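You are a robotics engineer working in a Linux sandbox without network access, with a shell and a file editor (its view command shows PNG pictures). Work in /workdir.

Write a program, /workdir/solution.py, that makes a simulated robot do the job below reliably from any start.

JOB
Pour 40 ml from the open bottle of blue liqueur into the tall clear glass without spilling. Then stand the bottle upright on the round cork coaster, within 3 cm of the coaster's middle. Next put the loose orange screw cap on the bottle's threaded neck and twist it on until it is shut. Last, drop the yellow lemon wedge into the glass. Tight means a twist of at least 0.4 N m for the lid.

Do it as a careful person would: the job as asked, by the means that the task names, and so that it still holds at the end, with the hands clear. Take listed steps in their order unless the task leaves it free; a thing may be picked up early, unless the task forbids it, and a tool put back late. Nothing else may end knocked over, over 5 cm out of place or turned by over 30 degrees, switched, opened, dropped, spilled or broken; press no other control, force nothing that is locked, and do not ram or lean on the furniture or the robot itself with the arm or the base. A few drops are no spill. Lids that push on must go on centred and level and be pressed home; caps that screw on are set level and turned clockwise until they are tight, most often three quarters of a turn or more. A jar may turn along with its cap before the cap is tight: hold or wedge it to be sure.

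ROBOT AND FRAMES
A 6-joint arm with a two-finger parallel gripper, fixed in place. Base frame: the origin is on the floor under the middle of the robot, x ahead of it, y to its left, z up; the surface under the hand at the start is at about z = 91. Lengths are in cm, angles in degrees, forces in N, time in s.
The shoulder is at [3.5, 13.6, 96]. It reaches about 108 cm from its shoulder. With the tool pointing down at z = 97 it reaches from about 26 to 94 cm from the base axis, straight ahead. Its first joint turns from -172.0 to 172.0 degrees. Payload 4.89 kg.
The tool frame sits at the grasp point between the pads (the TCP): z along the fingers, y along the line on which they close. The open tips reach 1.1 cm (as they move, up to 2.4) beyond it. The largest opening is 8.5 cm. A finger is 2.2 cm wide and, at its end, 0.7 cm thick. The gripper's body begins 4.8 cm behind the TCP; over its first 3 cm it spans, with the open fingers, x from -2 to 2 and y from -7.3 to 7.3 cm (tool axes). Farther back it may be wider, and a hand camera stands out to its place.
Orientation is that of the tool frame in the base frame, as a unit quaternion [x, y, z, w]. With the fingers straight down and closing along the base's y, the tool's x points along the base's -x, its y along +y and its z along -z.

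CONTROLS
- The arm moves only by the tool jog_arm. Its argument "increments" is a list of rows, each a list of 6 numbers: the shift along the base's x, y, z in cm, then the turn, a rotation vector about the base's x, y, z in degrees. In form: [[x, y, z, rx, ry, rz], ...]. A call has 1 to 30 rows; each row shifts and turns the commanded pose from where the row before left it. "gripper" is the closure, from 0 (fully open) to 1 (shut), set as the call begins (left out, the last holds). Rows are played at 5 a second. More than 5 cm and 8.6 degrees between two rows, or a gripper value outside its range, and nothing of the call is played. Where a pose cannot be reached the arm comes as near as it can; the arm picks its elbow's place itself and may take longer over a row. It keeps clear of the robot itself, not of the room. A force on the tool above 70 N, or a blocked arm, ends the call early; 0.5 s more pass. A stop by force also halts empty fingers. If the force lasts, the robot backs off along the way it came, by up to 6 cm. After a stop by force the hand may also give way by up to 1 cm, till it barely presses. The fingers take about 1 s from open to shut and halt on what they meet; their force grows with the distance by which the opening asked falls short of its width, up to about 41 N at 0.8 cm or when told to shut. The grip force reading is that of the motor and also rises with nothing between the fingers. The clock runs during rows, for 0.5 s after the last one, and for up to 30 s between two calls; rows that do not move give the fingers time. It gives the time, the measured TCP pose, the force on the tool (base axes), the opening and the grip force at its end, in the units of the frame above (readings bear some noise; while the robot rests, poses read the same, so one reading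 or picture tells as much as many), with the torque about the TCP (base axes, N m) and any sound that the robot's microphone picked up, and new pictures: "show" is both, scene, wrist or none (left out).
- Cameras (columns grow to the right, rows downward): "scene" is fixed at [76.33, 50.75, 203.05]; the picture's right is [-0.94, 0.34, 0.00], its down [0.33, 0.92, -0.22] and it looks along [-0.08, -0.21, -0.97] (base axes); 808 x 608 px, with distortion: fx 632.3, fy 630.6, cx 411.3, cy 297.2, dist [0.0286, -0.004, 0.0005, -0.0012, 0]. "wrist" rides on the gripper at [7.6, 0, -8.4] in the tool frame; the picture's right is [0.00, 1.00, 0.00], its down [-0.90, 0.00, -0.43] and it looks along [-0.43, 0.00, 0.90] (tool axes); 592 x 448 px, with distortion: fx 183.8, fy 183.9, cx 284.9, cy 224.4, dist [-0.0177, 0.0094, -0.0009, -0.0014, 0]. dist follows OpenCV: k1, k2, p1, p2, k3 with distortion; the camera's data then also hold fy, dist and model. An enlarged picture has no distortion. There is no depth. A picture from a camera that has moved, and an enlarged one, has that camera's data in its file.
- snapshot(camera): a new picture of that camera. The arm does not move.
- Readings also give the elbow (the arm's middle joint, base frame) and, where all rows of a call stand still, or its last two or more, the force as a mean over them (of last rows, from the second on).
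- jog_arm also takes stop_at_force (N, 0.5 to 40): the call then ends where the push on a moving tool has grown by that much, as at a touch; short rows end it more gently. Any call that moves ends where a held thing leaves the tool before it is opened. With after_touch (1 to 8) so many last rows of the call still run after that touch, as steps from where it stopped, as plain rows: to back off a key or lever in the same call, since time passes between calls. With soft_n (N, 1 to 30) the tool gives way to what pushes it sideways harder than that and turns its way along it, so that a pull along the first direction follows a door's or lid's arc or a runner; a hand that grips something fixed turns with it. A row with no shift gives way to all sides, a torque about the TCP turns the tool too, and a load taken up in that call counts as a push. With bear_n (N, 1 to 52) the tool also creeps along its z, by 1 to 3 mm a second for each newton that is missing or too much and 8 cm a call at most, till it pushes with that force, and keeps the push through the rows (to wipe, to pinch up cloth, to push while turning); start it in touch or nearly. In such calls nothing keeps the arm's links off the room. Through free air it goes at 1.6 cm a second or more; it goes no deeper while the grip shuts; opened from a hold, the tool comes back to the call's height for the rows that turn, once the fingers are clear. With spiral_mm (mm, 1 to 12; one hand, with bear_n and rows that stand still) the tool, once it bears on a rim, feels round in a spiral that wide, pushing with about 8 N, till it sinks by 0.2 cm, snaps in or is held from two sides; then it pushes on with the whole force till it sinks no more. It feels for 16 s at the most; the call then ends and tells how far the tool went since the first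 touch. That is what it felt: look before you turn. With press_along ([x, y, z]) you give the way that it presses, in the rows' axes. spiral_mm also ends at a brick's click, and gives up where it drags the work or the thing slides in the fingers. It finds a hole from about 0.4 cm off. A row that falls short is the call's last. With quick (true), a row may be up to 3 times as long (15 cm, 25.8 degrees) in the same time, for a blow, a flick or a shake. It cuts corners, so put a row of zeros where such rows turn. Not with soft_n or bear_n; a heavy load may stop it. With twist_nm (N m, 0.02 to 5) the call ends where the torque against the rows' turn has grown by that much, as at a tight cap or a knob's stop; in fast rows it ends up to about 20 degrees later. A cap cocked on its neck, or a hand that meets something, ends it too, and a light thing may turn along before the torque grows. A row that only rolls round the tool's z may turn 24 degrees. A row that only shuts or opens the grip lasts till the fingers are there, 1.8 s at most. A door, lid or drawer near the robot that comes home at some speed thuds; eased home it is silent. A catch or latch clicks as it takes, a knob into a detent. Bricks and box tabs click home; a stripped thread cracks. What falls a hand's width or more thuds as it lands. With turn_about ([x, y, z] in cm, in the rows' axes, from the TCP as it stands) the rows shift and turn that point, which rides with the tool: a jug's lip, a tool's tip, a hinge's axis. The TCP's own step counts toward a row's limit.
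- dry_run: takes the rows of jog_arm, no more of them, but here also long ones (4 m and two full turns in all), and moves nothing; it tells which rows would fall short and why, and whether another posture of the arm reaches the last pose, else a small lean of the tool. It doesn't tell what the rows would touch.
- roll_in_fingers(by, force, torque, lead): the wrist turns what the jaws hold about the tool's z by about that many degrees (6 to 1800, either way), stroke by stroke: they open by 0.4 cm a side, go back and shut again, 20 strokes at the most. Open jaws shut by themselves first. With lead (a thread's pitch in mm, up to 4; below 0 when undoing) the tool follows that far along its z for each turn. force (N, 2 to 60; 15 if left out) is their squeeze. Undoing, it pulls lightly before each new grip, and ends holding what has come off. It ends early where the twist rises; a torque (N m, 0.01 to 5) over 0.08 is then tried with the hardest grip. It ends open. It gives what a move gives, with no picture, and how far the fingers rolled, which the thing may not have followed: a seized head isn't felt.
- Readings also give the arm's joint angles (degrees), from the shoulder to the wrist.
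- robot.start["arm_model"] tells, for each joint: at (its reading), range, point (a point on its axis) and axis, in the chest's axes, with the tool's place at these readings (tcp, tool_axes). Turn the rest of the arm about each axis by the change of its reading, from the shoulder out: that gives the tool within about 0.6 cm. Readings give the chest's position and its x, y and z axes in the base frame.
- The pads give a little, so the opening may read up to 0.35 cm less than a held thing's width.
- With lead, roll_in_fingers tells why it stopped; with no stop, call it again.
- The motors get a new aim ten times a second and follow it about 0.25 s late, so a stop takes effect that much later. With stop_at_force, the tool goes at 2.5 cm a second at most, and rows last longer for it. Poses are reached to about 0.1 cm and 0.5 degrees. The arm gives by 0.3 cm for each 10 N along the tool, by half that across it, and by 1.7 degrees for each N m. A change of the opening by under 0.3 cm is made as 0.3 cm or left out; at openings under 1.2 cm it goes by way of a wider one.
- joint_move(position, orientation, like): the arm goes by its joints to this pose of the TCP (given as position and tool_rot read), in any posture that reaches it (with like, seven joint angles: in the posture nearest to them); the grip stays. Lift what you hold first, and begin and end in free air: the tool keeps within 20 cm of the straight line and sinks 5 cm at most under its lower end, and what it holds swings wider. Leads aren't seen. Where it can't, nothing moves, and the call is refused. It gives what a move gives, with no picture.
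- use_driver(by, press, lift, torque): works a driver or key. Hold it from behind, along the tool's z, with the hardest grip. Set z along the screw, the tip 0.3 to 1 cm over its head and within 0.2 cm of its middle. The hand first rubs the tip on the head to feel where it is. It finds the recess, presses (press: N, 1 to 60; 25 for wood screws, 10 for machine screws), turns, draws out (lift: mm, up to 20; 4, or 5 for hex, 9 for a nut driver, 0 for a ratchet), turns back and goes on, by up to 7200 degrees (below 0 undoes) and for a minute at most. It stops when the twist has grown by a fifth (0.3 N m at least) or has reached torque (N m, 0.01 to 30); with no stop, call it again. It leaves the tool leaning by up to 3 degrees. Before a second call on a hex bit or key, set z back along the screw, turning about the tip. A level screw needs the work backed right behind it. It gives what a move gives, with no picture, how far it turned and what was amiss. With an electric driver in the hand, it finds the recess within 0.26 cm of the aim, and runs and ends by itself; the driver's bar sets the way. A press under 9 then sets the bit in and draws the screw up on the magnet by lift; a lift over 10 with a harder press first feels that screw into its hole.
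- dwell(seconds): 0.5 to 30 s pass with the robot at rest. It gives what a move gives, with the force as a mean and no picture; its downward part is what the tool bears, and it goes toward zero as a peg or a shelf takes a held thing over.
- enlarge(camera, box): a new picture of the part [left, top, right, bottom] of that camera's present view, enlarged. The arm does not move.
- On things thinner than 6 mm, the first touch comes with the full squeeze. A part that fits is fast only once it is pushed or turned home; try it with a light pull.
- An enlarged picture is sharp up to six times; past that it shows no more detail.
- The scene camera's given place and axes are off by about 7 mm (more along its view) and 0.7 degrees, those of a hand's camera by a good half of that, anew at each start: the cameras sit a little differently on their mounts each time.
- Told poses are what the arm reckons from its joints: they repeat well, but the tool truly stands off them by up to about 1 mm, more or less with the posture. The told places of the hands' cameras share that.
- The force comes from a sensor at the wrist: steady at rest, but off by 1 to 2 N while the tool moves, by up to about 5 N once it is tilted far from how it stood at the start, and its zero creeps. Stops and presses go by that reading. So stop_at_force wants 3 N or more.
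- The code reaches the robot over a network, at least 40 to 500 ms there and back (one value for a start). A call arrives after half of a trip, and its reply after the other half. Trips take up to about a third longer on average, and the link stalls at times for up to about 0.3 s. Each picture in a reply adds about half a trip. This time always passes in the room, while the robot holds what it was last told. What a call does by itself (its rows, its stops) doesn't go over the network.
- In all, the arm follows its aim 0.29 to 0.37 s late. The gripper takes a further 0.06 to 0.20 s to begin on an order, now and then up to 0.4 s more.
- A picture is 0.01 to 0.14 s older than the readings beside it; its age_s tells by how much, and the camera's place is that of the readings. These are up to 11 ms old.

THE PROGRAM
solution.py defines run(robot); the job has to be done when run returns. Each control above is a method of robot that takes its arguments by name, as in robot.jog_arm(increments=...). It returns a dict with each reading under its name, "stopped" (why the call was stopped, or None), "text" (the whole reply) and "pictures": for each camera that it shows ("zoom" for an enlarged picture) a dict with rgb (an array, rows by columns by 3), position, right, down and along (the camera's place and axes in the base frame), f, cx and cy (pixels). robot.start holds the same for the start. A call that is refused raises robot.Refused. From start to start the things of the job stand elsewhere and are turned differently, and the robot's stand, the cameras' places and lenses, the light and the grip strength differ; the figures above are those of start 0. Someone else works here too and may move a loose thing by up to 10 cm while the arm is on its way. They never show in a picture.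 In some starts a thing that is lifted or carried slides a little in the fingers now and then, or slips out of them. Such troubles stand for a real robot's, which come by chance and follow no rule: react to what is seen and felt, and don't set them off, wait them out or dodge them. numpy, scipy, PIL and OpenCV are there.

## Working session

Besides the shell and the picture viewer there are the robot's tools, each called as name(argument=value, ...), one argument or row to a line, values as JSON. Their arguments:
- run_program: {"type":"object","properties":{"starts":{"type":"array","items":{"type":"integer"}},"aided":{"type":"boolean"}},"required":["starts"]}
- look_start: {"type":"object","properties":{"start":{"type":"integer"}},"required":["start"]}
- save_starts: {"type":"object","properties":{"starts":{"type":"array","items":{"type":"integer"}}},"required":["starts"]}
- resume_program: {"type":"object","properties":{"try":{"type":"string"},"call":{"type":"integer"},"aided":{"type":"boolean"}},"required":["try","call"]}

Start 0 reads:
time: 0.0
position: [38.87, 19.84, 131.9]
tool_rot: [0.0, 1.0, 0.001, 0.0]
ft_force: [0.0, 0.0, 0.0]
wrist_torque: [0.0, 0.0, 0.0]
finger_gap: 8.51
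grasp_force: 0.0
joint angles: [10.6, -11.7, 0.0, 73.6, 61.9, 89.9, 10.7]
elbow: [-2.59, -0.91, 137.61]
chest position: [-0.0, 0.01, 95.99]
chest axes: [[1.0, 0.0002, 0.0], [-0.0002, 1.0, 0.0], [0.0, 0.0, 1.0]]
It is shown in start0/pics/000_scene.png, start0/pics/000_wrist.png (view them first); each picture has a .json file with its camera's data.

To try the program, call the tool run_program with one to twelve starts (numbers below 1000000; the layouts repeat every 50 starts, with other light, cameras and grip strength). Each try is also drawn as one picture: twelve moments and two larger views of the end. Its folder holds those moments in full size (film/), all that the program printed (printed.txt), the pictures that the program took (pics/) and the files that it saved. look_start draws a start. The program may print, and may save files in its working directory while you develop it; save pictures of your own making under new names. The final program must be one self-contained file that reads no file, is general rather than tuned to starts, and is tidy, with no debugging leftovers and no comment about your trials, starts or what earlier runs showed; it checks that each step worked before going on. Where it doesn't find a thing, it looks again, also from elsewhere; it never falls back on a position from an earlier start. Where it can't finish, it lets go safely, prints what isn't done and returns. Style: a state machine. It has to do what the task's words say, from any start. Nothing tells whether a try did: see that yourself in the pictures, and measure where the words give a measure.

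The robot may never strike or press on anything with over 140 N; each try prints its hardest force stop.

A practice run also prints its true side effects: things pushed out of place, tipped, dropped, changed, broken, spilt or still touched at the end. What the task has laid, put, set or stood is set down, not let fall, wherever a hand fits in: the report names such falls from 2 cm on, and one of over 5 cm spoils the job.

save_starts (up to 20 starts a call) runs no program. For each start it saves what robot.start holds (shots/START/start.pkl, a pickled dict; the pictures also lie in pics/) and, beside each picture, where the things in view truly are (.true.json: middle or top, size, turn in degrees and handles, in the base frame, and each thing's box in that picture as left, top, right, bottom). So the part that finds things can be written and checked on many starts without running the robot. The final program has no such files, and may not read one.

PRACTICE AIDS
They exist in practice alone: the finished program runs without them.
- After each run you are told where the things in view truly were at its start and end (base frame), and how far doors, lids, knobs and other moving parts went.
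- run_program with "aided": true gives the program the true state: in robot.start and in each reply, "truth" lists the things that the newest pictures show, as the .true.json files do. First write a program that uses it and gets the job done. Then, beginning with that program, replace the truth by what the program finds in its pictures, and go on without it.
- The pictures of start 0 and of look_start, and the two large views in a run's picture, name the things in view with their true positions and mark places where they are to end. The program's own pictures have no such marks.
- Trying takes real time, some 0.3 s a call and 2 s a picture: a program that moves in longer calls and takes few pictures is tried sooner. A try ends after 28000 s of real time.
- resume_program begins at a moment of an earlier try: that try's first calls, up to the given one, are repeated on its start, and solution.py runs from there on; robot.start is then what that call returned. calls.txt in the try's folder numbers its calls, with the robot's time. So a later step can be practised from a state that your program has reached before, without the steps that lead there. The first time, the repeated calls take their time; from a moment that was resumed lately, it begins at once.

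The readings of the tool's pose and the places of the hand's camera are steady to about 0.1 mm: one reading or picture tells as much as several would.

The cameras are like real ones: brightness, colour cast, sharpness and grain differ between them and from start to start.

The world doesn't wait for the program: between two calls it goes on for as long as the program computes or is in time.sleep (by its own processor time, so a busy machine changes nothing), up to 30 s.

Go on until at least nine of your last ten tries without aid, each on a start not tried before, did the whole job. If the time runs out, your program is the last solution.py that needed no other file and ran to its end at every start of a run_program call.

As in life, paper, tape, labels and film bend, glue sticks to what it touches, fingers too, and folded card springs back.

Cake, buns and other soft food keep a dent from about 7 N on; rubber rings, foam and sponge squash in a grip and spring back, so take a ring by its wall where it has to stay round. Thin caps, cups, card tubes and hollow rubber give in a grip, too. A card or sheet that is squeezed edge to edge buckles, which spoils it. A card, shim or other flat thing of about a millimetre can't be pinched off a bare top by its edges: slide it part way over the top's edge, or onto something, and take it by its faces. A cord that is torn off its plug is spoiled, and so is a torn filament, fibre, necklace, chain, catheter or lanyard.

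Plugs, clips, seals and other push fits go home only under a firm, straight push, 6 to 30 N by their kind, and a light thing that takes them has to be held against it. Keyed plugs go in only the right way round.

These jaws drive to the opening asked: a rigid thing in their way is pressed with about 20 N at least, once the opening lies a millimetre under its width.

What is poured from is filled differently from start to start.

```bash
cd /workdir; ls -laR . | head -50; cat start0/pics/*.json; nproc; free -g; python3 -c "import cv2, scipy, numpy, sys; print(cv2.__version__, scipy.__version__, numpy.__version__, sys.version)"
```

```text
.:
total 16
drwxr-xr-x  4 agent agent 4096 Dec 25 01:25 .
drwxr-xr-x 22 root  root  4096 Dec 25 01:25 ..
drwxr-xr-x  2 agent agent 4096 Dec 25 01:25 pics
drwxr-xr-x  3 agent agent 4096 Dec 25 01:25 start0

./pics:
total 8
drwxr-xr-x 2 agent agent 4096 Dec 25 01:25 .
drwxr-xr-x 4 agent agent 4096 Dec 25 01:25 ..

./start0:
total 12
drwxr-xr-x 3 agent agent 4096 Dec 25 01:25 .
drwxr-xr-x 4 agent agent 4096 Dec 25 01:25 ..
drwxr-xr-x 2 agent agent 4096 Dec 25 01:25 pics

./start0/pics:
total 1020
drwxr-xr-x 2 agent agent   4096 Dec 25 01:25 .
drwxr-xr-x 3 agent agent   4096 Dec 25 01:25 ..
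-rw-r--r-- 1 agent agent    272 Jan  1  1970 000_scene.json
-rw-r--r-- 1 agent agent 639815 Jan  1  1970 000_scene.png
-rw-r--r-- 1 agent agent    273 Jan  1  1970 000_wrist.json
-rw-r--r-- 1 agent agent 382801 Jan  1  1970 000_wrist.png
{"position": [76.33, 50.75, 203.05], "right": [-0.9401, 0.341, 0.0], "down": [0.3325, 0.9166, -0.2221], "along": [-0.0757, -0.2087, -0.975], "f": 632.3, "cx": 411.3, "cy": 297.2, "fy": 630.6, "dist": [0.0286, -0.004, 0.0005, -0.0012, 0], "model": "radial", "age_s": 0.098}{"position": [31.16, 19.79, 140.24], "right": [0.0017, 1.0, 0.0023], "down": [0.9026, -0.0026, 0.4306], "along": [0.4306, 0.0013, -0.9026], "f": 183.8, "cx": 284.9, "cy": 224.4, "fy": 183.9, "dist": [-0.0177, 0.0094, -0.0009, -0.0014, 0], "model": "radial", "age_s": 0.083}2
               total        used        free      shared  buff/cache   available
Mem:               3           0           3           0           0           3
Swap:              0           0           0
4.12.0 1.16.1 2.3.5 3.13.15 (main, Aug  5 2026, 12:25:43) [GCC 15.3.0]
```

View /workdir/start0/pics/000_scene.png

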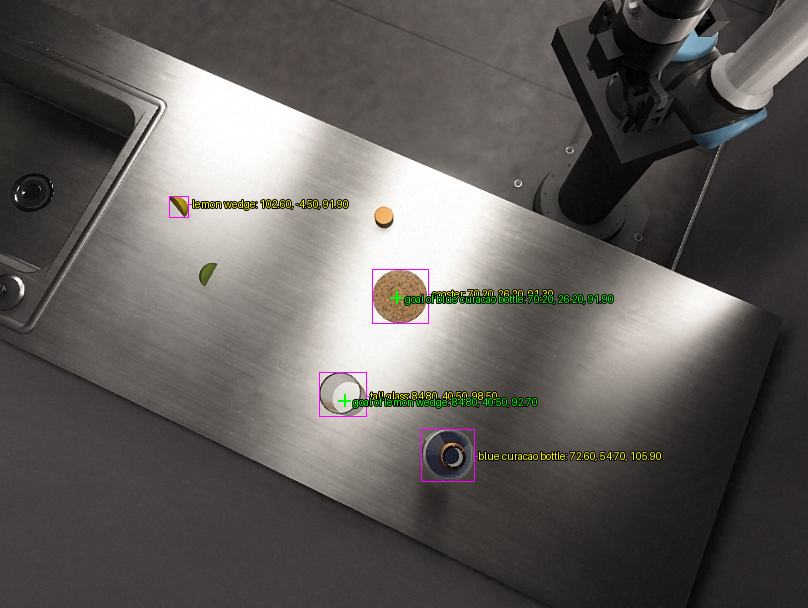

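View /workdir/start0/pics/000_wrist.png

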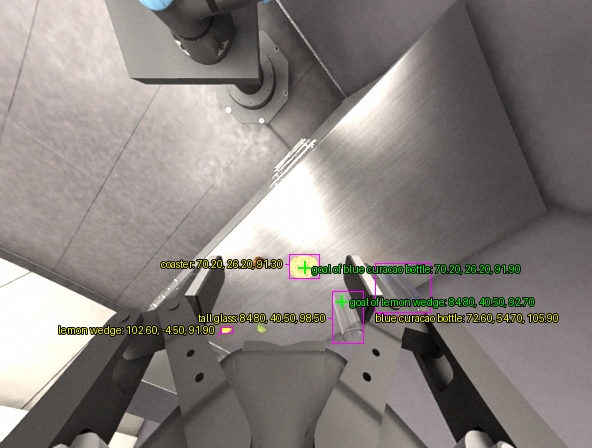

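save_starts(
  starts=[0,1,2,3,4,5,6,7,8,9,10,11,12,13,14,15,16,17,18,19],
)

```text
shots/0: start.pkl, pics/000_scene.true.json, pics/000_wrist.true.json
shots/1: start.pkl, pics/000_scene.true.json, pics/000_wrist.true.json
shots/2: start.pkl, pics/000_scene.true.json, pics/000_wrist.true.json
shots/3: start.pkl, pics/000_scene.true.json, pics/000_wrist.true.json
shots/4: start.pkl, pics/000_scene.true.json, pics/000_wrist.true.json
shots/5: start.pkl, pics/000_scene.true.json, pics/000_wrist.true.json
shots/6: start.pkl, pics/000_scene.true.json, pics/000_wrist.true.json
shots/7: start.pkl, pics/000_scene.true.json, pics/000_wrist.true.json
shots/8: start.pkl, pics/000_scene.true.json, pics/000_wrist.true.json
shots/9: start.pkl, pics/000_scene.true.json, pics/000_wrist.true.json
shots/10: start.pkl, pics/000_scene.true.json, pics/000_wrist.true.json
shots/11: start.pkl, pics/000_scene.true.json, pics/000_wrist.true.json
shots/12: start.pkl, pics/000_scene.true.json, pics/000_wrist.true.json
shots/13: start.pkl, pics/000_scene.true.json, pics/000_wrist.true.json
shots/14: start.pkl, pics/000_scene.true.json, pics/000_wrist.true.json
shots/15: start.pkl, pics/000_scene.true.json, pics/000_wrist.true.json
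shots/16: start.pkl, pics/000_scene.true.json, pics/000_wrist.true.json
shots/17: start.pkl, pics/000_scene.true.json, pics/000_wrist.true.json
shots/18: start.pkl, pics/000_scene.true.json, pics/000_wrist.true.json
shots/19: start.pkl, pics/000_scene.true.json, pics/000_wrist.true.json
```

look_start(
  start=1,
)

```text
time: 0.0
position: [25.96, 28.81, 131.88]
tool_rot: [0.0, 1.0, 0.0, 0.0]
ft_force: [0.0, 0.0, 0.0]
wrist_torque: [0.0, 0.0, 0.0]
finger_gap: 8.53
grasp_force: 0.1
joint angles: [32.8, -16.1, 0.0, 76.7, 60.6, 90.0, 32.8]
elbow: [-4.31, -5.8, 136.8]
chest position: [0.0, -0.0, 96.0]
chest axes: [[1.0, 0.0002, 0.0], [-0.0002, 1.0, 0.0], [0.0, 0.0, 1.0]]
pictures: runs/002_start1/pics/000_scene.png, runs/002_start1/pics/000_wrist.png
```

save_starts(
  starts=[20,21,22,23,24,25,26,27,28,29,30,31,32,33,34,35,36,37,38,39],
)

```text
shots/20: start.pkl, pics/000_scene.true.json, pics/000_wrist.true.json
shots/21: start.pkl, pics/000_scene.true.json, pics/000_wrist.true.json
shots/22: start.pkl, pics/000_scene.true.json, pics/000_wrist.true.json
shots/23: start.pkl, pics/000_scene.true.json, pics/000_wrist.true.json
shots/24: start.pkl, pics/000_scene.true.json, pics/000_wrist.true.json
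shots/25: start.pkl, pics/000_scene.true.json, pics/000_wrist.true.json
shots/26: start.pkl, pics/000_scene.true.json, pics/000_wrist.true.json
shots/27: start.pkl, pics/000_scene.true.json, pics/000_wrist.true.json
shots/28: start.pkl, pics/000_scene.true.json, pics/000_wrist.true.json
shots/29: start.pkl, pics/000_scene.true.json, pics/000_wrist.true.json
shots/30: start.pkl, pics/000_scene.true.json, pics/000_wrist.true.json
shots/31: start.pkl, pics/000_scene.true.json, pics/000_wrist.true.json
shots/32: start.pkl, pics/000_scene.true.json, pics/000_wrist.true.json
shots/33: start.pkl, pics/000_scene.true.json, pics/000_wrist.true.json
shots/34: start.pkl, pics/000_scene.true.json, pics/000_wrist.true.json
shots/35: start.pkl, pics/000_scene.true.json, pics/000_wrist.true.json
shots/36: start.pkl, pics/000_scene.true.json, pics/000_wrist.true.json
shots/37: start.pkl, pics/000_scene.true.json, pics/000_wrist.true.json
shots/38: start.pkl, pics/000_scene.true.json, pics/000_wrist.true.json
shots/39: start.pkl, pics/000_scene.true.json, pics/000_wrist.true.json
```

```bash
cd /workdir; cat shots/0/pics/*.true.json; python3 -c "
import pickle
s=pickle.load(open('shots/0/start.pkl','rb'))
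for k,v in s.items():
    if k=='pictures':
        for c,p in v.items():
            print(c,{a:(b if a!='rgb' else b.shape) for a,b in p.items()})
    else: print(k,':',v)
"
```

```text
{"time_s": 0.0, "things": [{"name": "blue curacao bottle", "centre": [72.6, 54.7, 105.9], "size": [7.4, 7.4, 29.8], "yaw": 104.0, "tilt": 0, "foot_top_z": [91.0, 120.8], "box": [421, 429, 474, 481]}, {"name": "tall glass", "centre": [84.8, 40.5, 98.5], "size": [6.4, 6.2, 15.0], "yaw": -53.0, "tilt": 0, "foot_top_z": [91.0, 106.0], "box": [319, 372, 366, 416]}, {"name": "coaster", "centre": [70.2, 26.2, 91.3], "size": [10.0, 10.0, 0.6], "yaw": -139.0, "tilt": 0, "foot_top_z": [91.0, 91.6], "box": [372, 269, 428, 323]}, {"name": "lemon wedge", "centre": [102.6, -4.5, 91.9], "size": [4.8, 2.1, 1.8], "yaw": 110.0, "tilt": 0, "foot_top_z": [91.0, 92.8], "box": [169, 196, 188, 217]}]}{"time_s": 0.0, "things": [{"name": "blue curacao bottle", "centre": [72.6, 54.7, 105.9], "size": [7.4, 7.4, 29.8], "yaw": 104.0, "tilt": 0, "foot_top_z": [91.0, 120.8], "box": [375, 263, 430, 312]}, {"name": "tall glass", "centre": [84.8, 40.5, 98.5], "size": [6.4, 6.2, 15.0], "yaw": -53.0, "tilt": 0, "foot_top_z": [91.0, 106.0], "box": [332, 291, 363, 343]}, {"name": "coaster", "centre": [70.2, 26.2, 91.3], "size": [10.0, 10.0, 0.6], "yaw": -139.0, "tilt": 0, "foot_top_z": [91.0, 91.6], "box": [289, 254, 319, 278]}, {"name": "lemon wedge", "centre": [102.6, -4.5, 91.9], "size": [4.8, 2.1, 1.8], "yaw": 110.0, "tilt": 0, "foot_top_z": [91.0, 92.8], "box": [221, 327, 232, 333]}]}stopped : None
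text : time: 0.0
position: [38.87, 19.84, 131.9]
tool_rot: [0.0, 1.0, 0.001, 0.0]
ft_force: [0.0, 0.0, 0.0]
wrist_torque: [0.0, 0.0, 0.0]
finger_gap: 8.51
grasp_force: 0.0
joint angles: [10.6, -11.7, 0.0, 73.6, 61.9, 89.9, 10.7]
elbow: [-2.59, -0.91, 137.61]
chest position: [-0.0, 0.01, 95.99]
chest axes: [[1.0, 0.0002, 0.0], [-0.0002, 1.0, 0.0], [0.0, 0.0, 1.0]]
time : 0.0
position : [38.87, 19.84, 131.9]
tool_rot : [0.0, 1.0, 0.001, 0.0]
ft_force : [0.0, 0.0, 0.0]
wrist_torque : [0.0, 0.0, 0.0]
finger_gap : 8.51
grasp_force : 0.0
joint angles : [10.6, -11.7, 0.0, 73.6, 61.9, 89.9, 10.7]
elbow : [-2.59, -0.91, 137.61]
chest position : [-0.0, 0.01, 95.99]
chest axes : [[1.0, 0.0002, 0.0], [-0.0002, 1.0, 0.0], [0.0, 0.0, 1.0]]
scene {'position': array([ 76.33,  50.75, 203.05]), 'right': array([-0.9401,  0.341 ,  0.    ]), 'down': array([ 0.3325,  0.9166, -0.2221]), 'along': array([-0.0757, -0.2087, -0.975 ]), 'f': 632.3, 'cx': 411.3, 'cy': 297.2, 'fy': 630.6, 'dist': array([ 0.0286, -0.004 ,  0.0005, -0.0012,  0.    ]), 'model': 'radial', 'age_s': 0.098, 'rgb': (608, 808, 3)}
wrist {'position': array([ 31.16,  19.79, 140.24]), 'right': array([0.0017, 1.    , 0.0023]), 'down': array([ 0.9026, -0.0026,  0.4306]), 'along': array([ 0.4306,  0.0013, -0.9026]), 'f': 183.8, 'cx': 284.9, 'cy': 224.4, 'fy': 183.9, 'dist': array([-0.0177,  0.0094, -0.0009, -0.0014,  0.    ]), 'model': 'radial', 'age_s': 0.083, 'rgb': (448, 592, 3)}
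arm_model : {'at': [10.62, -11.71, 0.0, 73.58, 61.91, 89.94, 10.66], 'range': [[-170.0, 170.0], [-95.0, 112.0], [0.0, 0.0], [2.0, 164.0], [-66.0, 273.0], [-170.0, 170.0], [-175.0, 175.0]], 'point': [[6.0, 0.0, 0.0], [3.46, 13.56, 0.0], [3.46, 13.56, 0.0], [-2.61, -0.9, 41.62], [31.37, 5.47, 60.1], [29.03, 17.95, 60.1], [38.86, 19.81, 50.11]], 'axis': [[0.0, 0.0, 1.0], [-0.1844, 0.9829, 0.0], [0.0, 0.0, 0.0], [-0.1844, 0.9829, 0.0], [0.1844, -0.9829, 0.0], [-0.9829, -0.1844, -0.0008], [0.0005, 0.0012, -1.0]], 'slides': [False, False, False, False, False, False, False], 'tcp': [38.87, 19.83, 35.9], 'tool_axes': [[-1.0, 0.0006, -0.0005], [0.0006, 1.0, 0.0012], [0.0005, 0.0012, -1.0]]}
```

save_starts(
  starts=[40,41,42,43,44,45,46,47,48,49],
)

```text
shots/40: start.pkl, pics/000_scene.true.json, pics/000_wrist.true.json
shots/41: start.pkl, pics/000_scene.true.json, pics/000_wrist.true.json
shots/42: start.pkl, pics/000_scene.true.json, pics/000_wrist.true.json
shots/43: start.pkl, pics/000_scene.true.json, pics/000_wrist.true.json
shots/44: start.pkl, pics/000_scene.true.json, pics/000_wrist.true.json
shots/45: start.pkl, pics/000_scene.true.json, pics/000_wrist.true.json
shots/46: start.pkl, pics/000_scene.true.json, pics/000_wrist.true.json
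shots/47: start.pkl, pics/000_scene.true.json, pics/000_wrist.true.json
shots/48: start.pkl, pics/000_scene.true.json, pics/000_wrist.true.json
shots/49: start.pkl, pics/000_scene.true.json, pics/000_wrist.true.json
```

```bash
cd /workdir; mkdir -p dev; cat > dev/tab.py <<'E'
import pickle,json,glob,numpy as np
np.set_printoptions(precision=1,suppress=True,linewidth=200)
for i in range(50):
    try: s=pickle.load(open(f'shots/{i}/start.pkl','rb'))
    except: continue
    T={}
    for c in('scene','wrist'):
        for t in json.load(open(f'shots/{i}/pics/000_{c}.true.json'))['things']: T.setdefault(t['name'],t)
    print(i,'tcp',s['position'],'cam',s['scene']['position'],s['scene']['f'],s['scene']['rgb'].shape,s['wrist']['rgb'].shape,s['wrist']['f'], s['chest position'],s['arm_model']['point'][0])
    for n,t in T.items(): print('    ',n,t['centre'],t['size'],t['yaw'],t['foot_top_z'])
E
python3 dev/tab.py | head -120
```

```text
Traceback (most recent call last):
  File "/workdir/dev/tab.py", line 9, in <module>
    print(i,'tcp',s['position'],'cam',s['scene']['position'],s['scene']['f'],s['scene']['rgb'].shape,s['wrist']['rgb'].shape,s['wrist']['f'], s['chest position'],s['arm_model']['point'][0])
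                                      ~^^^^^^^^^
KeyError: 'scene'
```

```bash
cd /workdir; python3 -c "
import pickle
s=pickle.load(open('shots/0/start.pkl','rb'))
print(list(s.keys()))
"; sed -i "s/s\['scene'\]/s['pictures']['scene']/g; s/s\['wrist'\]/s['pictures']['wrist']/g" dev/tab.py; python3 dev/tab.py
```

```text
['stopped', 'text', 'time', 'position', 'tool_rot', 'ft_force', 'wrist_torque', 'finger_gap', 'grasp_force', 'joint angles', 'elbow', 'chest position', 'chest axes', 'pictures', 'arm_model']
0 tcp [38.87, 19.84, 131.9] cam [ 76.3  50.8 203.1] 632.3 (608, 808, 3) (448, 592, 3) 183.8 [-0.0, 0.01, 95.99] [6.0, 0.0, 0.0]
     blue curacao bottle [72.6, 54.7, 105.9] [7.4, 7.4, 29.8] 104.0 [91.0, 120.8]
     tall glass [84.8, 40.5, 98.5] [6.4, 6.2, 15.0] -53.0 [91.0, 106.0]
     coaster [70.2, 26.2, 91.3] [10.0, 10.0, 0.6] -139.0 [91.0, 91.6]
     lemon wedge [102.6, -4.5, 91.9] [4.8, 2.1, 1.8] 110.0 [91.0, 92.8]
1 tcp [25.96, 28.81, 131.88] cam [ 51.    5.8 208.8] 564.0 (608, 808, 3) (448, 592, 3) 183.8 [0.0, -0.0, 96.0] [6.0, 0.0, 0.0]
     blue curacao bottle [53.3, 46.3, 105.9] [7.4, 7.4, 29.8] -65.0 [91.0, 120.8]
     tall glass [69.2, 2.6, 98.5] [6.4, 6.2, 15.0] -24.0 [91.0, 106.0]
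     coaster [68.8, 21.0, 91.3] [10.0, 10.0, 0.6] 4.0 [91.0, 91.6]
     lemon wedge [72.4, -16.9, 91.9] [4.8, 2.1, 1.8] -38.0 [91.0, 92.8]
2 tcp [37.02, 11.58, 135.66] cam [ 69.5  52.7 204.7] 523.9 (608, 808, 3) (448, 592, 3) 183.8 [-0.0, 0.0, 96.0] [6.0, 0.0, 0.0]
     blue curacao bottle [65.1, 57.6, 105.9] [7.4, 7.4, 29.8] -161.0 [91.0, 120.8]
     tall glass [86.8, -2.9, 98.5] [6.4, 6.2, 15.0] 151.0 [91.0, 106.0]
     coaster [58.6, 33.6, 91.3] [10.0, 10.0, 0.6] 8.0 [91.0, 91.6]
     lemon wedge [58.6, -2.0, 91.9] [4.8, 2.1, 1.8] -143.0 [91.0, 92.8]
     lid [46.0, 5.0, 92.2] [3.5, 3.5, 2.4] 180.0 [91.0, 93.4]
3 tcp [37.36, 10.35, 131.86] cam [ 53.   52.5 195.2] 786.1 (608, 808, 3) (448, 592, 3) 183.8 [-0.02, 0.0, 96.01] [6.0, 0.0, 0.0]
     blue curacao bottle [51.4, 47.9, 105.9] [7.4, 7.4, 29.8] 116.0 [91.0, 120.8]
     tall glass [74.0, 28.1, 98.5] [6.4, 6.2, 15.0] 41.0 [91.0, 106.0]
     coaster [59.0, 27.4, 91.3] [10.0, 10.0, 0.6] 139.0 [91.0, 91.6]
     lemon wedge [75.2, 6.8, 91.9] [4.8, 2.1, 1.8] 52.0 [91.0, 92.8]
4 tcp [17.08, 34.84, 131.88] cam [ 48.3  32.4 204.8] 617.3 (608, 808, 3) (448, 592, 3) 183.8 [-0.01, 0.01, 96.0] [6.0, 0.0, 0.0]
     blue curacao bottle [47.6, 31.2, 105.9] [7.4, 7.4, 29.8] 5.0 [91.0, 120.8]
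     tall glass [91.5, 37.2, 98.5] [6.4, 6.2, 15.0] 91.0 [91.0, 106.0]
     coaster [65.0, 44.1, 91.3] [10.0, 10.0, 0.6] -9.0 [91.0, 91.6]
     lemon wedge [68.3, 30.2, 91.9] [4.8, 2.1, 1.8] 37.0 [91.0, 92.8]
5 tcp [33.34, 19.88, 138.06] cam [ 37.   52.1 206.9] 453.9 (608, 808, 3) (448, 592, 3) 183.8 [0.0, -0.01, 96.0] [6.0, 0.0, 0.0]
     blue curacao bottle [41.8, 77.6, 105.9] [7.4, 7.4, 29.8] 167.0 [91.0, 120.8]
     tall glass [45.0, 32.1, 98.5] [6.4, 6.2, 15.0] 127.0 [91.0, 106.0]
     coaster [44.3, 57.9, 91.3] [10.0, 10.0, 0.6] -19.0 [91.0, 91.6]
     lemon wedge [68.1, 36.5, 91.9] [4.8, 2.1, 1.8] -91.0 [91.0, 92.8]
6 tcp [31.98, 21.99, 135.05] cam [ 38.5  56.9 199.8] 762.0 (608, 808, 3) (448, 592, 3) 183.8 [0.0, -0.01, 96.0] [6.0, 0.0, 0.0]
     blue curacao bottle [38.5, 51.3, 105.9] [7.4, 7.4, 29.8] -42.0 [91.0, 120.8]
     tall glass [70.1, 29.0, 98.5] [6.4, 6.2, 15.0] 133.0 [91.0, 106.0]
     coaster [54.8, 35.9, 91.3] [10.0, 10.0, 0.6] -30.0 [91.0, 91.6]
     lemon wedge [81.5, 12.2, 91.9] [4.8, 2.1, 1.8] 0.0 [91.0, 92.8]
7 tcp [38.68, 3.52, 131.91] cam [ 55.   14.6 205.5] 450.7 (608, 808, 3) (448, 592, 3) 183.8 [0.0, 0.01, 96.01] [6.0, 0.0, 0.0]
     blue curacao bottle [57.2, 16.9, 105.9] [7.4, 7.4, 29.8] -141.0 [91.0, 120.8]
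     tall glass [103.3, 22.7, 98.5] [6.4, 6.2, 15.0] -70.0 [91.0, 106.0]
     coaster [78.1, 13.0, 91.3] [10.0, 10.0, 0.6] 168.0 [91.0, 91.6]
     lemon wedge [96.0, 17.4, 91.9] [4.8, 2.1, 1.8] -26.0 [91.0, 92.8]
8 tcp [38.69, 3.05, 131.87] cam [ 42.1  23.1 210.1] 531.9 (608, 808, 3) (448, 592, 3) 183.8 [-0.0, -0.0, 95.99] [6.0, 0.0, 0.0]
     blue curacao bottle [41.3, 25.6, 105.9] [7.4, 7.4, 29.8] 113.0 [91.0, 120.8]
     tall glass [85.1, 23.5, 98.5] [6.4, 6.2, 15.0] -174.0 [91.0, 106.0]
     coaster [57.7, 35.4, 91.3] [10.0, 10.0, 0.6] 51.0 [91.0, 91.6]
     lemon wedge [94.5, 0.1, 91.9] [4.8, 2.1, 1.8] -12.0 [91.0, 92.8]
9 tcp [13.93, 36.21, 131.87] cam [ 33.5  51.5 207.5] 701.9 (608, 808, 3) (448, 592, 3) 183.8 [0.01, 0.0, 96.0] [6.0, 0.0, 0.0]
     blue curacao bottle [37.9, 44.7, 105.9] [7.4, 7.4, 29.8] 5.0 [91.0, 120.8]
     tall glass [92.1, 36.3, 98.5] [6.4, 6.2, 15.0] 116.0 [91.0, 106.0]
     coaster [75.2, 25.0, 91.3] [10.0, 10.0, 0.6] 129.0 [91.0, 91.6]
     lemon wedge [92.0, 12.6, 91.9] [4.8, 2.1, 1.8] -7.0 [91.0, 92.8]
10 tcp [37.92, 7.96, 131.93] cam [ 44.3  40.1 205. ] 700.2 (608, 808, 3) (448, 592, 3) 183.8 [-0.0, -0.02, 95.98] [6.0, 0.0, 0.0]
     blue curacao bottle [42.3, 40.6, 105.9] [7.4, 7.4, 29.8] -154.0 [91.0, 120.8]
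     tall glass [88.2, 12.8, 98.5] [6.4, 6.2, 15.0] -51.0 [91.0, 106.0]
     coaster [67.4, 35.9, 91.3] [10.0, 10.0, 0.6] -126.0 [91.0, 91.6]
     lemon wedge [85.4, 25.5, 91.9] [4.8, 2.1, 1.8] 66.0 [91.0, 92.8]
11 tcp [14.83, 35.89, 131.79] cam [ 57.6  41.3 200.9] 779.0 (608, 808, 3) (448, 592, 3) 183.8 [-0.0, -0.01, 95.98] [6.0, 0.0, 0.0]
     blue curacao bottle [57.8, 48.0, 105.9] [7.4, 7.4, 29.8] -88.0 [91.0, 120.8]
     tall glass [74.0, 32.3, 98.5] [6.4, 6.2, 15.0] -110.0 [91.0, 106.0]
     coaster [46.2, 27.7, 91.3] [10.0, 10.0, 0.6] 71.0 [91.0, 91.6]
     lemon wedge [65.8, 7.7, 91.9] [4.8, 2.1, 1.8] 131.0 [91.0, 92.8]
12 tcp [35.91, -14.71, 135.35] cam [ 73.1  21.3 213.8] 440.0 (608, 808, 3) (448, 592, 3) 183.8 [-0.0, -0.01, 96.01] [6.0, 0.0, 0.0]
     blue curacao bottle [77.8, 60.6, 105.9] [7.4, 7.4, 29.8] 157.0 [91.0, 120.8]
     tall glass [93.7, 13.7, 98.5] [6.4, 6.2, 15.0] 163.0 [91.0, 106.0]
     coaster [53.2, 15.4, 91.3] [10.0, 10.0, 0.6] 70.0 [91.0, 91.6]
     lemon wedge [88.4, 26.4, 91.9] [4.8, 2.1, 1.8] -153.0 [91.0, 92.8]
13 tcp [30.7, 23.7, 137.28] cam [ 30.6  43.6 207.4] 674.5 (608, 808, 3) (448, 592, 3) 183.8 [0.01, 0.0, 95.99] [6.0, 0.0, 0.0]
     blue curacao bottle [33.3, 43.1, 105.9] [7.4, 7.4, 29.8] -172.0 [91.0, 120.8]
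     tall glass [79.8, 37.4, 98.5] [6.4, 6.2, 15.0] 76.0 [91.0, 106.0]
     coaster [70.4, 30.8, 91.3] [10.0, 10.0, 0.6] -140.0 [91.0, 91.6]
     lemon wedge [86.1, 15.0, 91.9] [4.8, 2.1, 1.8] 70.0 [91.0, 92.8]
14 tcp [37.7, 8.99, 131.94] cam [ 62.3  62.5 194.1] 607.1 (608, 808, 3) (448, 592, 3) 183.8 [-0.01, 0.0, 96.02] [6.0, 0.0, 0.0]
     blue curacao bottle [62.3, 57.3, 105.9] [7.4, 7.4, 29.8] -151.0 [91.0, 120.8]
     tall glass [75.2, 47.2, 98.5] [6.4, 6.2, 15.0] 36.0 [91.0, 106.0]
     coaster [59.4, 35.6, 91.3] [10.0, 10.0, 0.6] 166.0 [91.0, 91.6]
     lemon wedge [73.8, 27.1, 91.9] [4.8, 2.1, 1.8] 85.0 [91.0, 92.8]
15 tcp [25.56, 29.18, 131.92] cam [ 55.3  23.  207.7] 504.5 (608, 808, 3) (448, 592, 3) 183.8 [-0.0, -0.01, 95.98] [6.0, 0.0, 0.0]
     blue curacao bottle [29.8, 59.6, 105.9] [7.4, 7.4, 29.8] -96.0 [91.0, 120.8]
     tall glass [72.2, 22.9, 98.5] [6.4, 6.2, 15.0] -123.0 [91.0, 106.0]
     coaster [54.4, 18.0, 91.3] [10.0, 10.0, 0.6] -25.0 [91.0, 91.6]
     lemon wedge [63.9, 1.4, 91.9] [4.8, 2.1, 1.8] 92.0 [91.0, 92.8]
16 tcp [30.18, 24.43, 131.9] cam [ 35.1  31.6 214.5] 586.0 (608, 808, 3) (448, 592, 3) 183.8 [-0.01, -0.0, 96.0] [6.0, 0.0, 0.0]
     blue curacao bottle [30.7, 33.7, 105.9] [7.4, 7.4, 29.8] -54.0 [91.0, 120.8]
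     tall glass [81.6, 27.7, 98.5] [6.4, 6.2, 15.0] -122.0 [91.0, 106.0]
     coaster [48.6, 20.8, 91.3] [10.0, 10.0, 0.6] -169.0 [91.0, 91.6]
     lemon wedge [90.6, -6.4, 91.9] [4.8, 2.1, 1.8] 30.0 [91.0, 92.8]
17 tcp [12.8, 36.61, 131.97] cam [ 64.9  36.2 205.2] 521.8 (608, 808, 3) (448, 592, 3) 183.8 [0.0, 0.02, 96.01] [6.0, 0.0, 0.0]
     blue curacao bottle [60.9, 57.3, 105.9] [7.4, 7.4, 29.8] -3.0 [91.0, 120.8]
     tall glass [81.5, 38.7, 98.5] [6.4, 6.2, 15.0] -83.0 [91.0, 106.0]
     coaster [68.7, 46.6, 91.3] [10.0, 10.0, 0.6] -41.0 [91.0, 91.6]
     lemon wedge [74.5, 14.5, 91.9] [4.8, 2.1, 1.8] -170.0 [91.0, 92.8]
18 tcp [43.58, 0.82, 131.91] cam [ 46.1  54.5 202.7] 611.2 (608, 808, 3) (448, 592, 3) 183.8 [0.0, -0.0, 96.0] [6.0, 0.0, 0.0]
     blue curacao bottle [48.9, 57.0, 105.9] [7.4, 7.4, 29.8] 72.0 [91.0, 120.8]
     tall glass [40.4, 26.9, 98.5] [6.4, 6.2, 15.0] -180.0 [91.0, 106.0]
     coaster [25.7, 36.5, 91.3] [10.0, 10.0, 0.6] 34.0 [91.0, 91.6]
     lemon wedge [73.9, -12.9, 91.9] [4.8, 2.1, 1.8] -115.0 [91.0, 92.8]
     lid [57.3, 14.9, 92.2] [3.5, 3.5, 2.4] -135.0 [91.0, 93.4]
19 tcp [38.8, 1.69, 131.83] cam [ 69.1  51.  200.7] 541.4 (608, 808, 3) (448, 592, 3) 183.8 [-0.01, 0.01, 96.01] [6.0, 0.0, 0.0]
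     blue curacao bottle [67.1, 57.6, 105.9] [7.4, 7.4, 29.8] 163.0 [91.0, 120.8]
     tall glass [75.4, 17.5, 98.5] [6.4, 6.2, 15.0] -153.0 [91.0, 106.0]
     coaster [49.5, 19.0, 91.3] [10.0, 10.0, 0.6] -179.0 [91.0, 91.6]
     lemon wedge [70.9, 6.2, 91.9] [4.8, 2.1, 1.8] 60.0 [91.0, 92.8]
20 tcp [36.05, -14.31, 135.35] cam [ 61.3  17.4 209.5] 580.4 (608, 808, 3) (448, 592, 3) 183.8 [0.01, -0.01, 95.99] [6.0, 0.0, 0.0]
     blue curacao bottle [82.7, 46.6, 105.9] [7.4, 7.4, 29.8] 129.0 [91.0, 120.8]
     tall glass [72.4, 43.0, 98.5] [6.4, 6.2, 15.0] 146.0 [91.0, 106.0]
     coaster [76.9, 19.7, 91.3] [10.0, 10.0, 0.6] -43.0 [91.0, 91.6]
     lemon wedge [84.7, -5.4, 91.9] [4.8, 2.1, 1.8] 102.0 [91.0, 92.8]
21 tcp [38.66, -3.05, 131.87] cam [ 35.1  61.5 209.3] 601.7 (608, 808, 3) (448, 592, 3) 183.8 [0.03, 0.0, 96.0] [6.0, 0.0, 0.0]
     blue curacao bottle [36.2, 68.9, 105.9] [7.4, 7.4, 29.8] 44.0 [91.0, 120.8]
     tall glass [87.6, 36.7, 98.5] [6.4, 6.2, 15.0] 30.0 [91.0, 106.0]
     coaster [59.4, 41.3, 91.3] [10.0, 10.0, 0.6] -130.0 [91.0, 91.6]
     lemon wedge [88.8, -3.0, 91.9] [4.8, 2.1, 1.8] -16.0 [91.0, 92.8]
22 tcp [37.55, 9.64, 135.39] cam [ 65.3  34.8 211.2] 493.7 (608, 808, 3) (448, 592, 3) 183.8 [0.0, -0.01, 96.0] [6.0, 0.0, 0.0]
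     blue curacao bottle [43.3, 32.7, 105.9] [7.4, 7.4, 29.8] 64.0 [91.0, 120.8]
     tall glass [97.6, 37.7, 98.5] [6.4, 6.2, 15.0] 128.0 [91.0, 106.0]
     coaster [81.9, 28.9, 91.3] [10.0, 10.0, 0.6] -173.0 [91.0, 91.6]
     lemon wedge [96.9, 23.4, 91.9] [4.8, 2.1, 1.8] 151.0 [91.0, 92.8]
23 tcp [31.77, 22.32, 131.92] cam [ 42.2  40.5 205.5] 730.3 (608, 808, 3) (448, 592, 3) 183.8 [-0.01, 0.0, 96.01] [6.0, 0.0, 0.0]
     blue curacao bottle [46.0, 45.3, 105.9] [7.4, 7.4, 29.8] 92.0 [91.0, 120.8]
     tall glass [71.0, 38.2, 98.5] [6.4, 6.2, 15.0] -163.0 [91.0, 106.0]
     coaster [48.9, 19.2, 91.3] [10.0, 10.0, 0.6] 127.0 [91.0, 91.6]
     lemon wedge [96.3, 8.2, 91.9] [4.8, 2.1, 1.8] -18.0 [91.0, 92.8]
24 tcp [28.01, 26.89, 131.88] cam [ 77.8  59.4 199.4] 566.5 (608, 808, 3) (448, 592, 3) 183.8 [-0.01, 0.01, 96.0] [6.0, 0.0, 0.0]
     blue curacao bottle [77.6, 64.1, 105.9] [7.4, 7.4, 29.8] -155.0 [91.0, 120.8]
     tall glass [84.1, 51.7, 98.5] [6.4, 6.2, 15.0] 144.0 [91.0, 106.0]
     coaster [50.3, 53.2, 91.3] [10.0, 10.0, 0.6] -122.0 [91.0, 91.6]
     lemon wedge [87.7, 32.3, 91.9] [4.8, 2.1, 1.8] -1.0 [91.0, 92.8]
25 tcp [18.28, 34.26, 135.19] cam [ 54.   10.7 215.1] 647.4 (608, 808, 3) (448, 592, 3) 183.8 [0.01, 0.01, 96.01] [6.0, 0.0, 0.0]
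     blue curacao bottle [50.7, 46.3, 105.9] [7.4, 7.4, 29.8] 134.0 [91.0, 120.8]
     tall glass [89.4, 8.6, 98.5] [6.4, 6.2, 15.0] -27.0 [91.0, 106.0]
     coaster [43.4, 25.3, 91.3] [10.0, 10.0, 0.6] 53.0 [91.0, 91.6]
     lemon wedge [84.7, -22.1, 91.9] [4.8, 2.1, 1.8] 141.0 [91.0, 92.8]
26 tcp [33.81, 19.03, 131.92] cam [ 65.5   3.2 208. ] 488.7 (608, 808, 3) (448, 592, 3) 183.8 [-0.01, -0.02, 95.99] [6.0, 0.0, 0.0]
     blue curacao bottle [61.5, 63.4, 105.9] [7.4, 7.4, 29.8] -68.0 [91.0, 120.8]
     tall glass [83.1, 46.3, 98.5] [6.4, 6.2, 15.0] -69.0 [91.0, 106.0]
     coaster [54.4, 20.9, 91.3] [10.0, 10.0, 0.6] -32.0 [91.0, 91.6]
     lemon wedge [85.6, -6.0, 91.9] [4.8, 2.1, 1.8] -68.0 [91.0, 92.8]
27 tcp [36.79, -12.37, 131.87] cam [ 74.2  32.4 205.7] 618.7 (608, 808, 3) (448, 592, 3) 183.8 [-0.01, 0.01, 96.0] [6.0, 0.0, 0.0]
     blue curacao bottle [72.9, 35.2, 105.9] [7.4, 7.4, 29.8] -135.0 [91.0, 120.8]
     tall glass [100.1, 13.9, 98.5] [6.4, 6.2, 15.0] 32.0 [91.0, 106.0]
     coaster [59.6, 40.5, 91.3] [10.0, 10.0, 0.6] -41.0 [91.0, 91.6]
     lemon wedge [79.2, 2.4, 91.9] [4.8, 2.1, 1.8] 136.0 [91.0, 92.8]
28 tcp [13.89, 36.19, 131.88] cam [ 51.8  52.8 214.9] 639.9 (608, 808, 3) (448, 592, 3) 183.8 [-0.02, 0.0, 96.01] [6.0, 0.0, 0.0]
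     blue curacao bottle [46.6, 52.3, 105.9] [7.4, 7.4, 29.8] 117.0 [91.0, 120.8]
     tall glass [91.2, 52.9, 98.5] [6.4, 6.2, 15.0] 90.0 [91.0, 106.0]
     coaster [74.5, 41.9, 91.3] [10.0, 10.0, 0.6] 33.0 [91.0, 91.6]
     lemon wedge [95.2, 4.7, 91.9] [4.8, 2.1, 1.8] -139.0 [91.0, 92.8]
29 tcp [35.97, -14.61, 131.89] cam [ 83.9  34.1 205. ] 497.4 (608, 808, 3) (448, 592, 3) 183.8 [0.02, 0.0, 96.01] [6.0, 0.0, 0.0]
     blue curacao bottle [42.1, 44.1, 105.9] [7.4, 7.4, 29.8] 118.0 [91.0, 120.8]
     tall glass [94.6, 32.0, 98.5] [6.4, 6.2, 15.0] -122.0 [91.0, 106.0]
     coaster [68.2, 4.5, 91.3] [10.0, 10.0, 0.6] 121.0 [91.0, 91.6]
     lemon wedge [89.0, 19.5, 91.9] [4.8, 2.1, 1.8] -74.0 [91.0, 92.8]
30 tcp [12.87, 36.62, 131.91] cam [ 70.8  51.5 202.7] 647.1 (608, 808, 3) (448, 592, 3) 183.8 [0.0, -0.0, 96.0] [6.0, 0.0, 0.0]
     blue curacao bottle [70.3, 53.9, 105.9] [7.4, 7.4, 29.8] 128.0 [91.0, 120.8]
     tall glass [74.9, 23.8, 98.5] [6.4, 6.2, 15.0] -165.0 [91.0, 106.0]
     coaster [60.6, 32.6, 91.3] [10.0, 10.0, 0.6] -19.0 [91.0, 91.6]
     lemon wedge [85.1, 23.4, 91.9] [4.8, 2.1, 1.8] -118.0 [91.0, 92.8]
31 tcp [18.57, 34.05, 131.91] cam [ 62.4  52.9 210.1] 638.3 (608, 808, 3) (448, 592, 3) 183.8 [-0.01, 0.01, 95.99] [6.0, 0.0, 0.0]
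     blue curacao bottle [65.5, 51.0, 105.9] [7.4, 7.4, 29.8] 86.0 [91.0, 120.8]
     tall glass [93.3, 26.2, 98.5] [6.4, 6.2, 15.0] -81.0 [91.0, 106.0]
     coaster [47.4, 22.7, 91.3] [10.0, 10.0, 0.6] -162.0 [91.0, 91.6]
     lemon wedge [105.7, 19.2, 91.9] [4.8, 2.1, 1.8] 59.0 [91.0, 92.8]
32 tcp [29.8, 24.86, 134.42] cam [ 74.2  30.2 202.6] 658.9 (608, 808, 3) (448, 592, 3) 183.8 [-0.01, 0.0, 96.01] [6.0, 0.0, 0.0]
     blue curacao bottle [54.5, 72.1, 105.9] [7.4, 7.4, 29.8] 88.0 [91.0, 120.8]
     tall glass [76.4, 41.4, 98.5] [6.4, 6.2, 15.0] -144.0 [91.0, 106.0]
     coaster [53.7, 42.4, 91.3] [10.0, 10.0, 0.6] 125.0 [91.0, 91.6]
     lemon wedge [79.5, 33.6, 91.9] [4.8, 2.1, 1.8] -89.0 [91.0, 92.8]
33 tcp [17.83, 34.41, 136.33] cam [ 36.5  24.9 203.8] 822.2 (608, 808, 3) (448, 592, 3) 183.8 [0.01, -0.01, 95.99] [6.0, 0.0, 0.0]
     blue curacao bottle [42.2, 24.3, 105.9] [7.4, 7.4, 29.8] -147.0 [91.0, 120.8]
     tall glass [56.8, 15.1, 98.5] [6.4, 6.2, 15.0] -166.0 [91.0, 106.0]
     coaster [66.3, 25.0, 91.3] [10.0, 10.0, 0.6] -160.0 [91.0, 91.6]
     lemon wedge [76.7, 16.4, 91.9] [4.8, 2.1, 1.8] -74.0 [91.0, 92.8]
34 tcp [38.58, -3.92, 136.98] cam [ 61.9  58.9 203.1] 718.5 (608, 808, 3) (448, 592, 3) 183.8 [-0.0, -0.01, 96.0] [6.0, 0.0, 0.0]
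     blue curacao bottle [60.0, 60.9, 105.9] [7.4, 7.4, 29.8] -61.0 [91.0, 120.8]
     tall glass [98.6, 40.3, 98.5] [6.4, 6.2, 15.0] 37.0 [91.0, 106.0]
     coaster [44.3, 35.5, 91.3] [10.0, 10.0, 0.6] -82.0 [91.0, 91.6]
     lemon wedge [76.0, 4.3, 91.9] [4.8, 2.1, 1.8] 147.0 [91.0, 92.8]
35 tcp [38.65, -3.23, 134.1] cam [ 73.4  37.6 199. ] 702.9 (608, 808, 3) (448, 592, 3) 183.8 [0.0, 0.01, 96.0] [6.0, 0.0, 0.0]
     blue curacao bottle [74.8, 20.2, 105.9] [7.4, 7.4, 29.8] -60.0 [91.0, 120.8]
     tall glass [93.2, 32.5, 98.5] [6.4, 6.2, 15.0] -24.0 [91.0, 106.0]
     coaster [60.7, 33.9, 91.3] [10.0, 10.0, 0.6] 122.0 [91.0, 91.6]
     lemon wedge [69.2, -0.5, 91.9] [4.8, 2.1, 1.8] 161.0 [91.0, 92.8]
36 tcp [38.67, 2.84, 134.71] cam [ 58.6  44.9 202.3] 698.4 (608, 808, 3) (448, 592, 3) 183.8 [0.02, -0.0, 95.99] [6.0, 0.0, 0.0]
     blue curacao bottle [54.8, 50.4, 105.9] [7.4, 7.4, 29.8] -109.0 [91.0, 120.8]
     tall glass [55.0, 26.0, 98.5] [6.4, 6.2, 15.0] 154.0 [91.0, 106.0]
     coaster [44.1, 41.2, 91.3] [10.0, 10.0, 0.6] 17.0 [91.0, 91.6]
     lemon wedge [88.3, 14.3, 91.9] [4.8, 2.1, 1.8] -56.0 [91.0, 92.8]
37 tcp [38.74, -1.9, 131.88] cam [ 65.   29.2 209.4] 822.2 (608, 808, 3) (448, 592, 3) 183.8 [-0.0, -0.02, 96.0] [6.0, 0.0, 0.0]
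     blue curacao bottle [61.4, 25.1, 105.9] [7.4, 7.4, 29.8] 105.0 [91.0, 120.8]
     tall glass [73.7, 16.0, 98.5] [6.4, 6.2, 15.0] 117.0 [91.0, 106.0]
     coaster [44.2, 35.9, 91.3] [10.0, 10.0, 0.6] -171.0 [91.0, 91.6]
     lemon wedge [85.3, -17.1, 91.9] [4.8, 2.1, 1.8] -177.0 [91.0, 92.8]
38 tcp [30.93, 23.45, 131.87] cam [ 69.3  -1.7 206.8] 499.0 (608, 808, 3) (448, 592, 3) 183.8 [-0.01, -0.01, 96.01] [6.0, 0.0, 0.0]
     blue curacao bottle [52.7, 56.1, 105.9] [7.4, 7.4, 29.8] -172.0 [91.0, 120.8]
     tall glass [84.1, 30.2, 98.5] [6.4, 6.2, 15.0] -105.0 [91.0, 106.0]
     coaster [51.8, 33.9, 91.3] [10.0, 10.0, 0.6] 25.0 [91.0, 91.6]
     lemon wedge [83.4, -9.0, 91.9] [4.8, 2.1, 1.8] 57.0 [91.0, 92.8]
39 tcp [26.01, 28.77, 131.92] cam [ 43.1  64.5 233. ] 822.2 (608, 808, 3) (448, 592, 3) 183.8 [-0.01, -0.01, 96.01] [6.0, 0.0, 0.0]
     blue curacao bottle [47.2, 64.1, 105.9] [7.4, 7.4, 29.8] -13.0 [91.0, 120.8]
     tall glass [74.2, 55.8, 98.5] [6.4, 6.2, 15.0] 123.0 [91.0, 106.0]
     coaster [55.4, 45.1, 91.3] [10.0, 10.0, 0.6] -177.0 [91.0, 91.6]
     lemon wedge [59.6, 30.5, 91.9] [4.8, 2.1, 1.8] -75.0 [91.0, 92.8]
40 tcp [38.72, -2.19, 131.87] cam [ 88.9  38.1 232.4] 778.9 (608, 808, 3) (448, 592, 3) 183.8 [-0.0, 0.0, 96.0] [6.0, 0.0, 0.0]
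     blue curacao bottle [49.4, 40.8, 105.9] [7.4, 7.4, 29.8] 51.0 [91.0, 120.8]
     tall glass [87.2, 40.3, 98.5] [6.4, 6.2, 15.0] 84.0 [91.0, 106.0]
     coaster [59.6, 33.2, 91.3] [10.0, 10.0, 0.6] -23.0 [91.0, 91.6]
     lemon wedge [78.1, 20.1, 91.9] [4.8, 2.1, 1.8] -53.0 [91.0, 92.8]
41 tcp [21.67, 32.16, 136.6] cam [ 60.6  34.4 206.8] 822.2 (608, 808, 3) (448, 592, 3) 183.8 [-0.0, 0.0, 96.01] [6.0, 0.0, 0.0]
     blue curacao bottle [63.6, 30.7, 105.9] [7.4, 7.4, 29.8] -119.0 [91.0, 120.8]
     tall glass [80.3, 19.4, 98.5] [6.4, 6.2, 15.0] -150.0 [91.0, 106.0]
     coaster [38.6, 21.1, 91.3] [10.0, 10.0, 0.6] 58.0 [91.0, 91.6]
     lemon wedge [90.5, 4.1, 91.9] [4.8, 2.1, 1.8] -16.0 [91.0, 92.8]
42 tcp [38.81, 0.96, 131.88] cam [ 69.4  44.8 198. ] 710.4 (608, 808, 3) (448, 592, 3) 183.8 [-0.0, 0.01, 96.0] [6.0, 0.0, 0.0]
     blue curacao bottle [73.0, 43.3, 105.9] [7.4, 7.4, 29.8] 118.0 [91.0, 120.8]
     tall glass [93.2, 19.2, 98.5] [6.4, 6.2, 15.0] -170.0 [91.0, 106.0]
     coaster [53.5, 13.0, 91.3] [10.0, 10.0, 0.6] 134.0 [91.0, 91.6]
     lemon wedge [90.1, -8.9, 91.9] [4.8, 2.1, 1.8] -22.0 [91.0, 92.8]
43 tcp [43.57, -6.33, 136.9] cam [ 59.5  65.5 206.7] 630.7 (608, 808, 3) (448, 592, 3) 183.8 [0.01, -0.0, 95.99] [6.0, 0.0, 0.0]
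     blue curacao bottle [61.7, 71.9, 105.9] [7.4, 7.4, 29.8] -24.0 [91.0, 120.8]
     tall glass [91.4, 39.9, 98.5] [6.4, 6.2, 15.0] 96.0 [91.0, 106.0]
     coaster [56.2, 43.2, 91.3] [10.0, 10.0, 0.6] -87.0 [91.0, 91.6]
     lemon wedge [76.5, -5.3, 91.9] [4.8, 2.1, 1.8] 43.0 [91.0, 92.8]
44 tcp [38.54, -4.36, 134.51] cam [ 84.3  12.7 204.2] 646.2 (608, 808, 3) (448, 592, 3) 183.8 [0.01, 0.01, 95.99] [6.0, 0.0, 0.0]
     blue curacao bottle [66.0, 61.9, 105.9] [7.4, 7.4, 29.8] -120.0 [91.0, 120.8]
     tall glass [78.3, 38.1, 98.5] [6.4, 6.2, 15.0] 41.0 [91.0, 106.0]
     coaster [51.3, 22.7, 91.3] [10.0, 10.0, 0.6] 136.0 [91.0, 91.6]
     lemon wedge [71.8, 2.6, 91.9] [4.8, 2.1, 1.8] 143.0 [91.0, 92.8]
45 tcp [16.91, 34.96, 137.77] cam [ 78.7  16.3 199.9] 667.8 (608, 808, 3) (448, 592, 3) 183.8 [-0.0, -0.0, 96.0] [6.0, 0.0, 0.0]
     blue curacao bottle [75.7, 40.9, 105.9] [7.4, 7.4, 29.8] 13.0 [91.0, 120.8]
     tall glass [88.8, 45.8, 98.5] [6.4, 6.2, 15.0] 60.0 [91.0, 106.0]
     coaster [36.6, 23.1, 91.3] [10.0, 10.0, 0.6] -36.0 [91.0, 91.6]
     lemon wedge [58.4, 23.8, 91.9] [4.8, 2.1, 1.8] 1.0 [91.0, 92.8]
46 tcp [33.31, 19.96, 134.41] cam [ 45.8  15.1 212.3] 558.4 (608, 808, 3) (448, 592, 3) 183.8 [-0.02, -0.02, 96.01] [6.0, 0.0, 0.0]
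     blue curacao bottle [33.8, 41.6, 105.9] [7.4, 7.4, 29.8] 58.0 [91.0, 120.8]
     tall glass [89.9, 9.0, 98.5] [6.4, 6.2, 15.0] 86.0 [91.0, 106.0]
     coaster [67.0, 25.2, 91.3] [10.0, 10.0, 0.6] -57.0 [91.0, 91.6]
     lemon wedge [68.3, -4.1, 91.9] [4.8, 2.1, 1.8] -7.0 [91.0, 92.8]
47 tcp [14.47, 41.15, 131.85] cam [ 57.3  48.8 207.7] 684.6 (608, 808, 3) (448, 592, 3) 183.8 [0.01, -0.01, 95.99] [6.0, 0.0, 0.0]
     blue curacao bottle [59.2, 54.4, 105.9] [7.4, 7.4, 29.8] -116.0 [91.0, 120.8]
     tall glass [71.1, 22.9, 98.5] [6.4, 6.2, 15.0] -76.0 [91.0, 106.0]
     coaster [45.9, 44.3, 91.3] [10.0, 10.0, 0.6] -161.0 [91.0, 91.6]
     lemon wedge [80.5, -7.7, 91.9] [4.8, 2.1, 1.8] -172.0 [91.0, 92.8]
48 tcp [17.14, 34.83, 131.86] cam [ 72.5  27.4 208.6] 505.1 (608, 808, 3) (448, 592, 3) 183.8 [0.01, -0.01, 96.01] [6.0, 0.0, 0.0]
     blue curacao bottle [54.3, 59.4, 105.9] [7.4, 7.4, 29.8] 28.0 [91.0, 120.8]
     tall glass [98.9, 33.5, 98.5] [6.4, 6.2, 15.0] 112.0 [91.0, 106.0]
     coaster [73.7, 40.2, 91.3] [10.0, 10.0, 0.6] -66.0 [91.0, 91.6]
     lemon wedge [86.6, 10.3, 91.9] [4.8, 2.1, 1.8] -8.0 [91.0, 92.8]
49 tcp [13.01, 36.53, 131.89] cam [ 47.   50.  210.3] 711.1 (608, 808, 3) (448, 592, 3) 183.8 [0.01, -0.0, 96.01] [6.0, 0.0, 0.0]
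     blue curacao bottle [39.5, 53.8, 105.9] [7.4, 7.4, 29.8] -26.0 [91.0, 120.8]
     tall glass [82.5, 21.9, 98.5] [6.4, 6.2, 15.0] -34.0 [91.0, 106.0]
     coaster [59.4, 52.9, 91.3] [10.0, 10.0, 0.6] -120.0 [91.0, 91.6]
     lemon wedge [87.7, -7.7, 91.9] [4.8, 2.1, 1.8] -132.0 [91.0, 92.8]
```

```bash
cd /workdir; cat > dev/sheet.py <<'E'
import pickle,json,glob,numpy as np,cv2,sys
def load(i): return pickle.load(open(f'/workdir/shots/{i}/start.pkl','rb'))
if __name__=='__main__':
  for k in range(0,50,12):
    ims=[]
    for i in range(k,k+12):
        if i<50:
            im=load(i)['pictures']['scene']['rgb'][:,:,::-1].copy()
            im=cv2.resize(im,(505,380),interpolation=cv2.INTER_AREA)
            cv2.putText(im,str(i),(5,25),0,0.8,(0,255,0),2)
        else: im=np.zeros((380,505,3),np.uint8)
        ims.append(im)
    cv2.imwrite(f'dev/sheet{k//12}.jpg',np.vstack([np.hstack(ims[r*4:r*4+4]) for r in range(3)]),[1,90])
E
python3 dev/sheet.py
```

```text
(no output)
```

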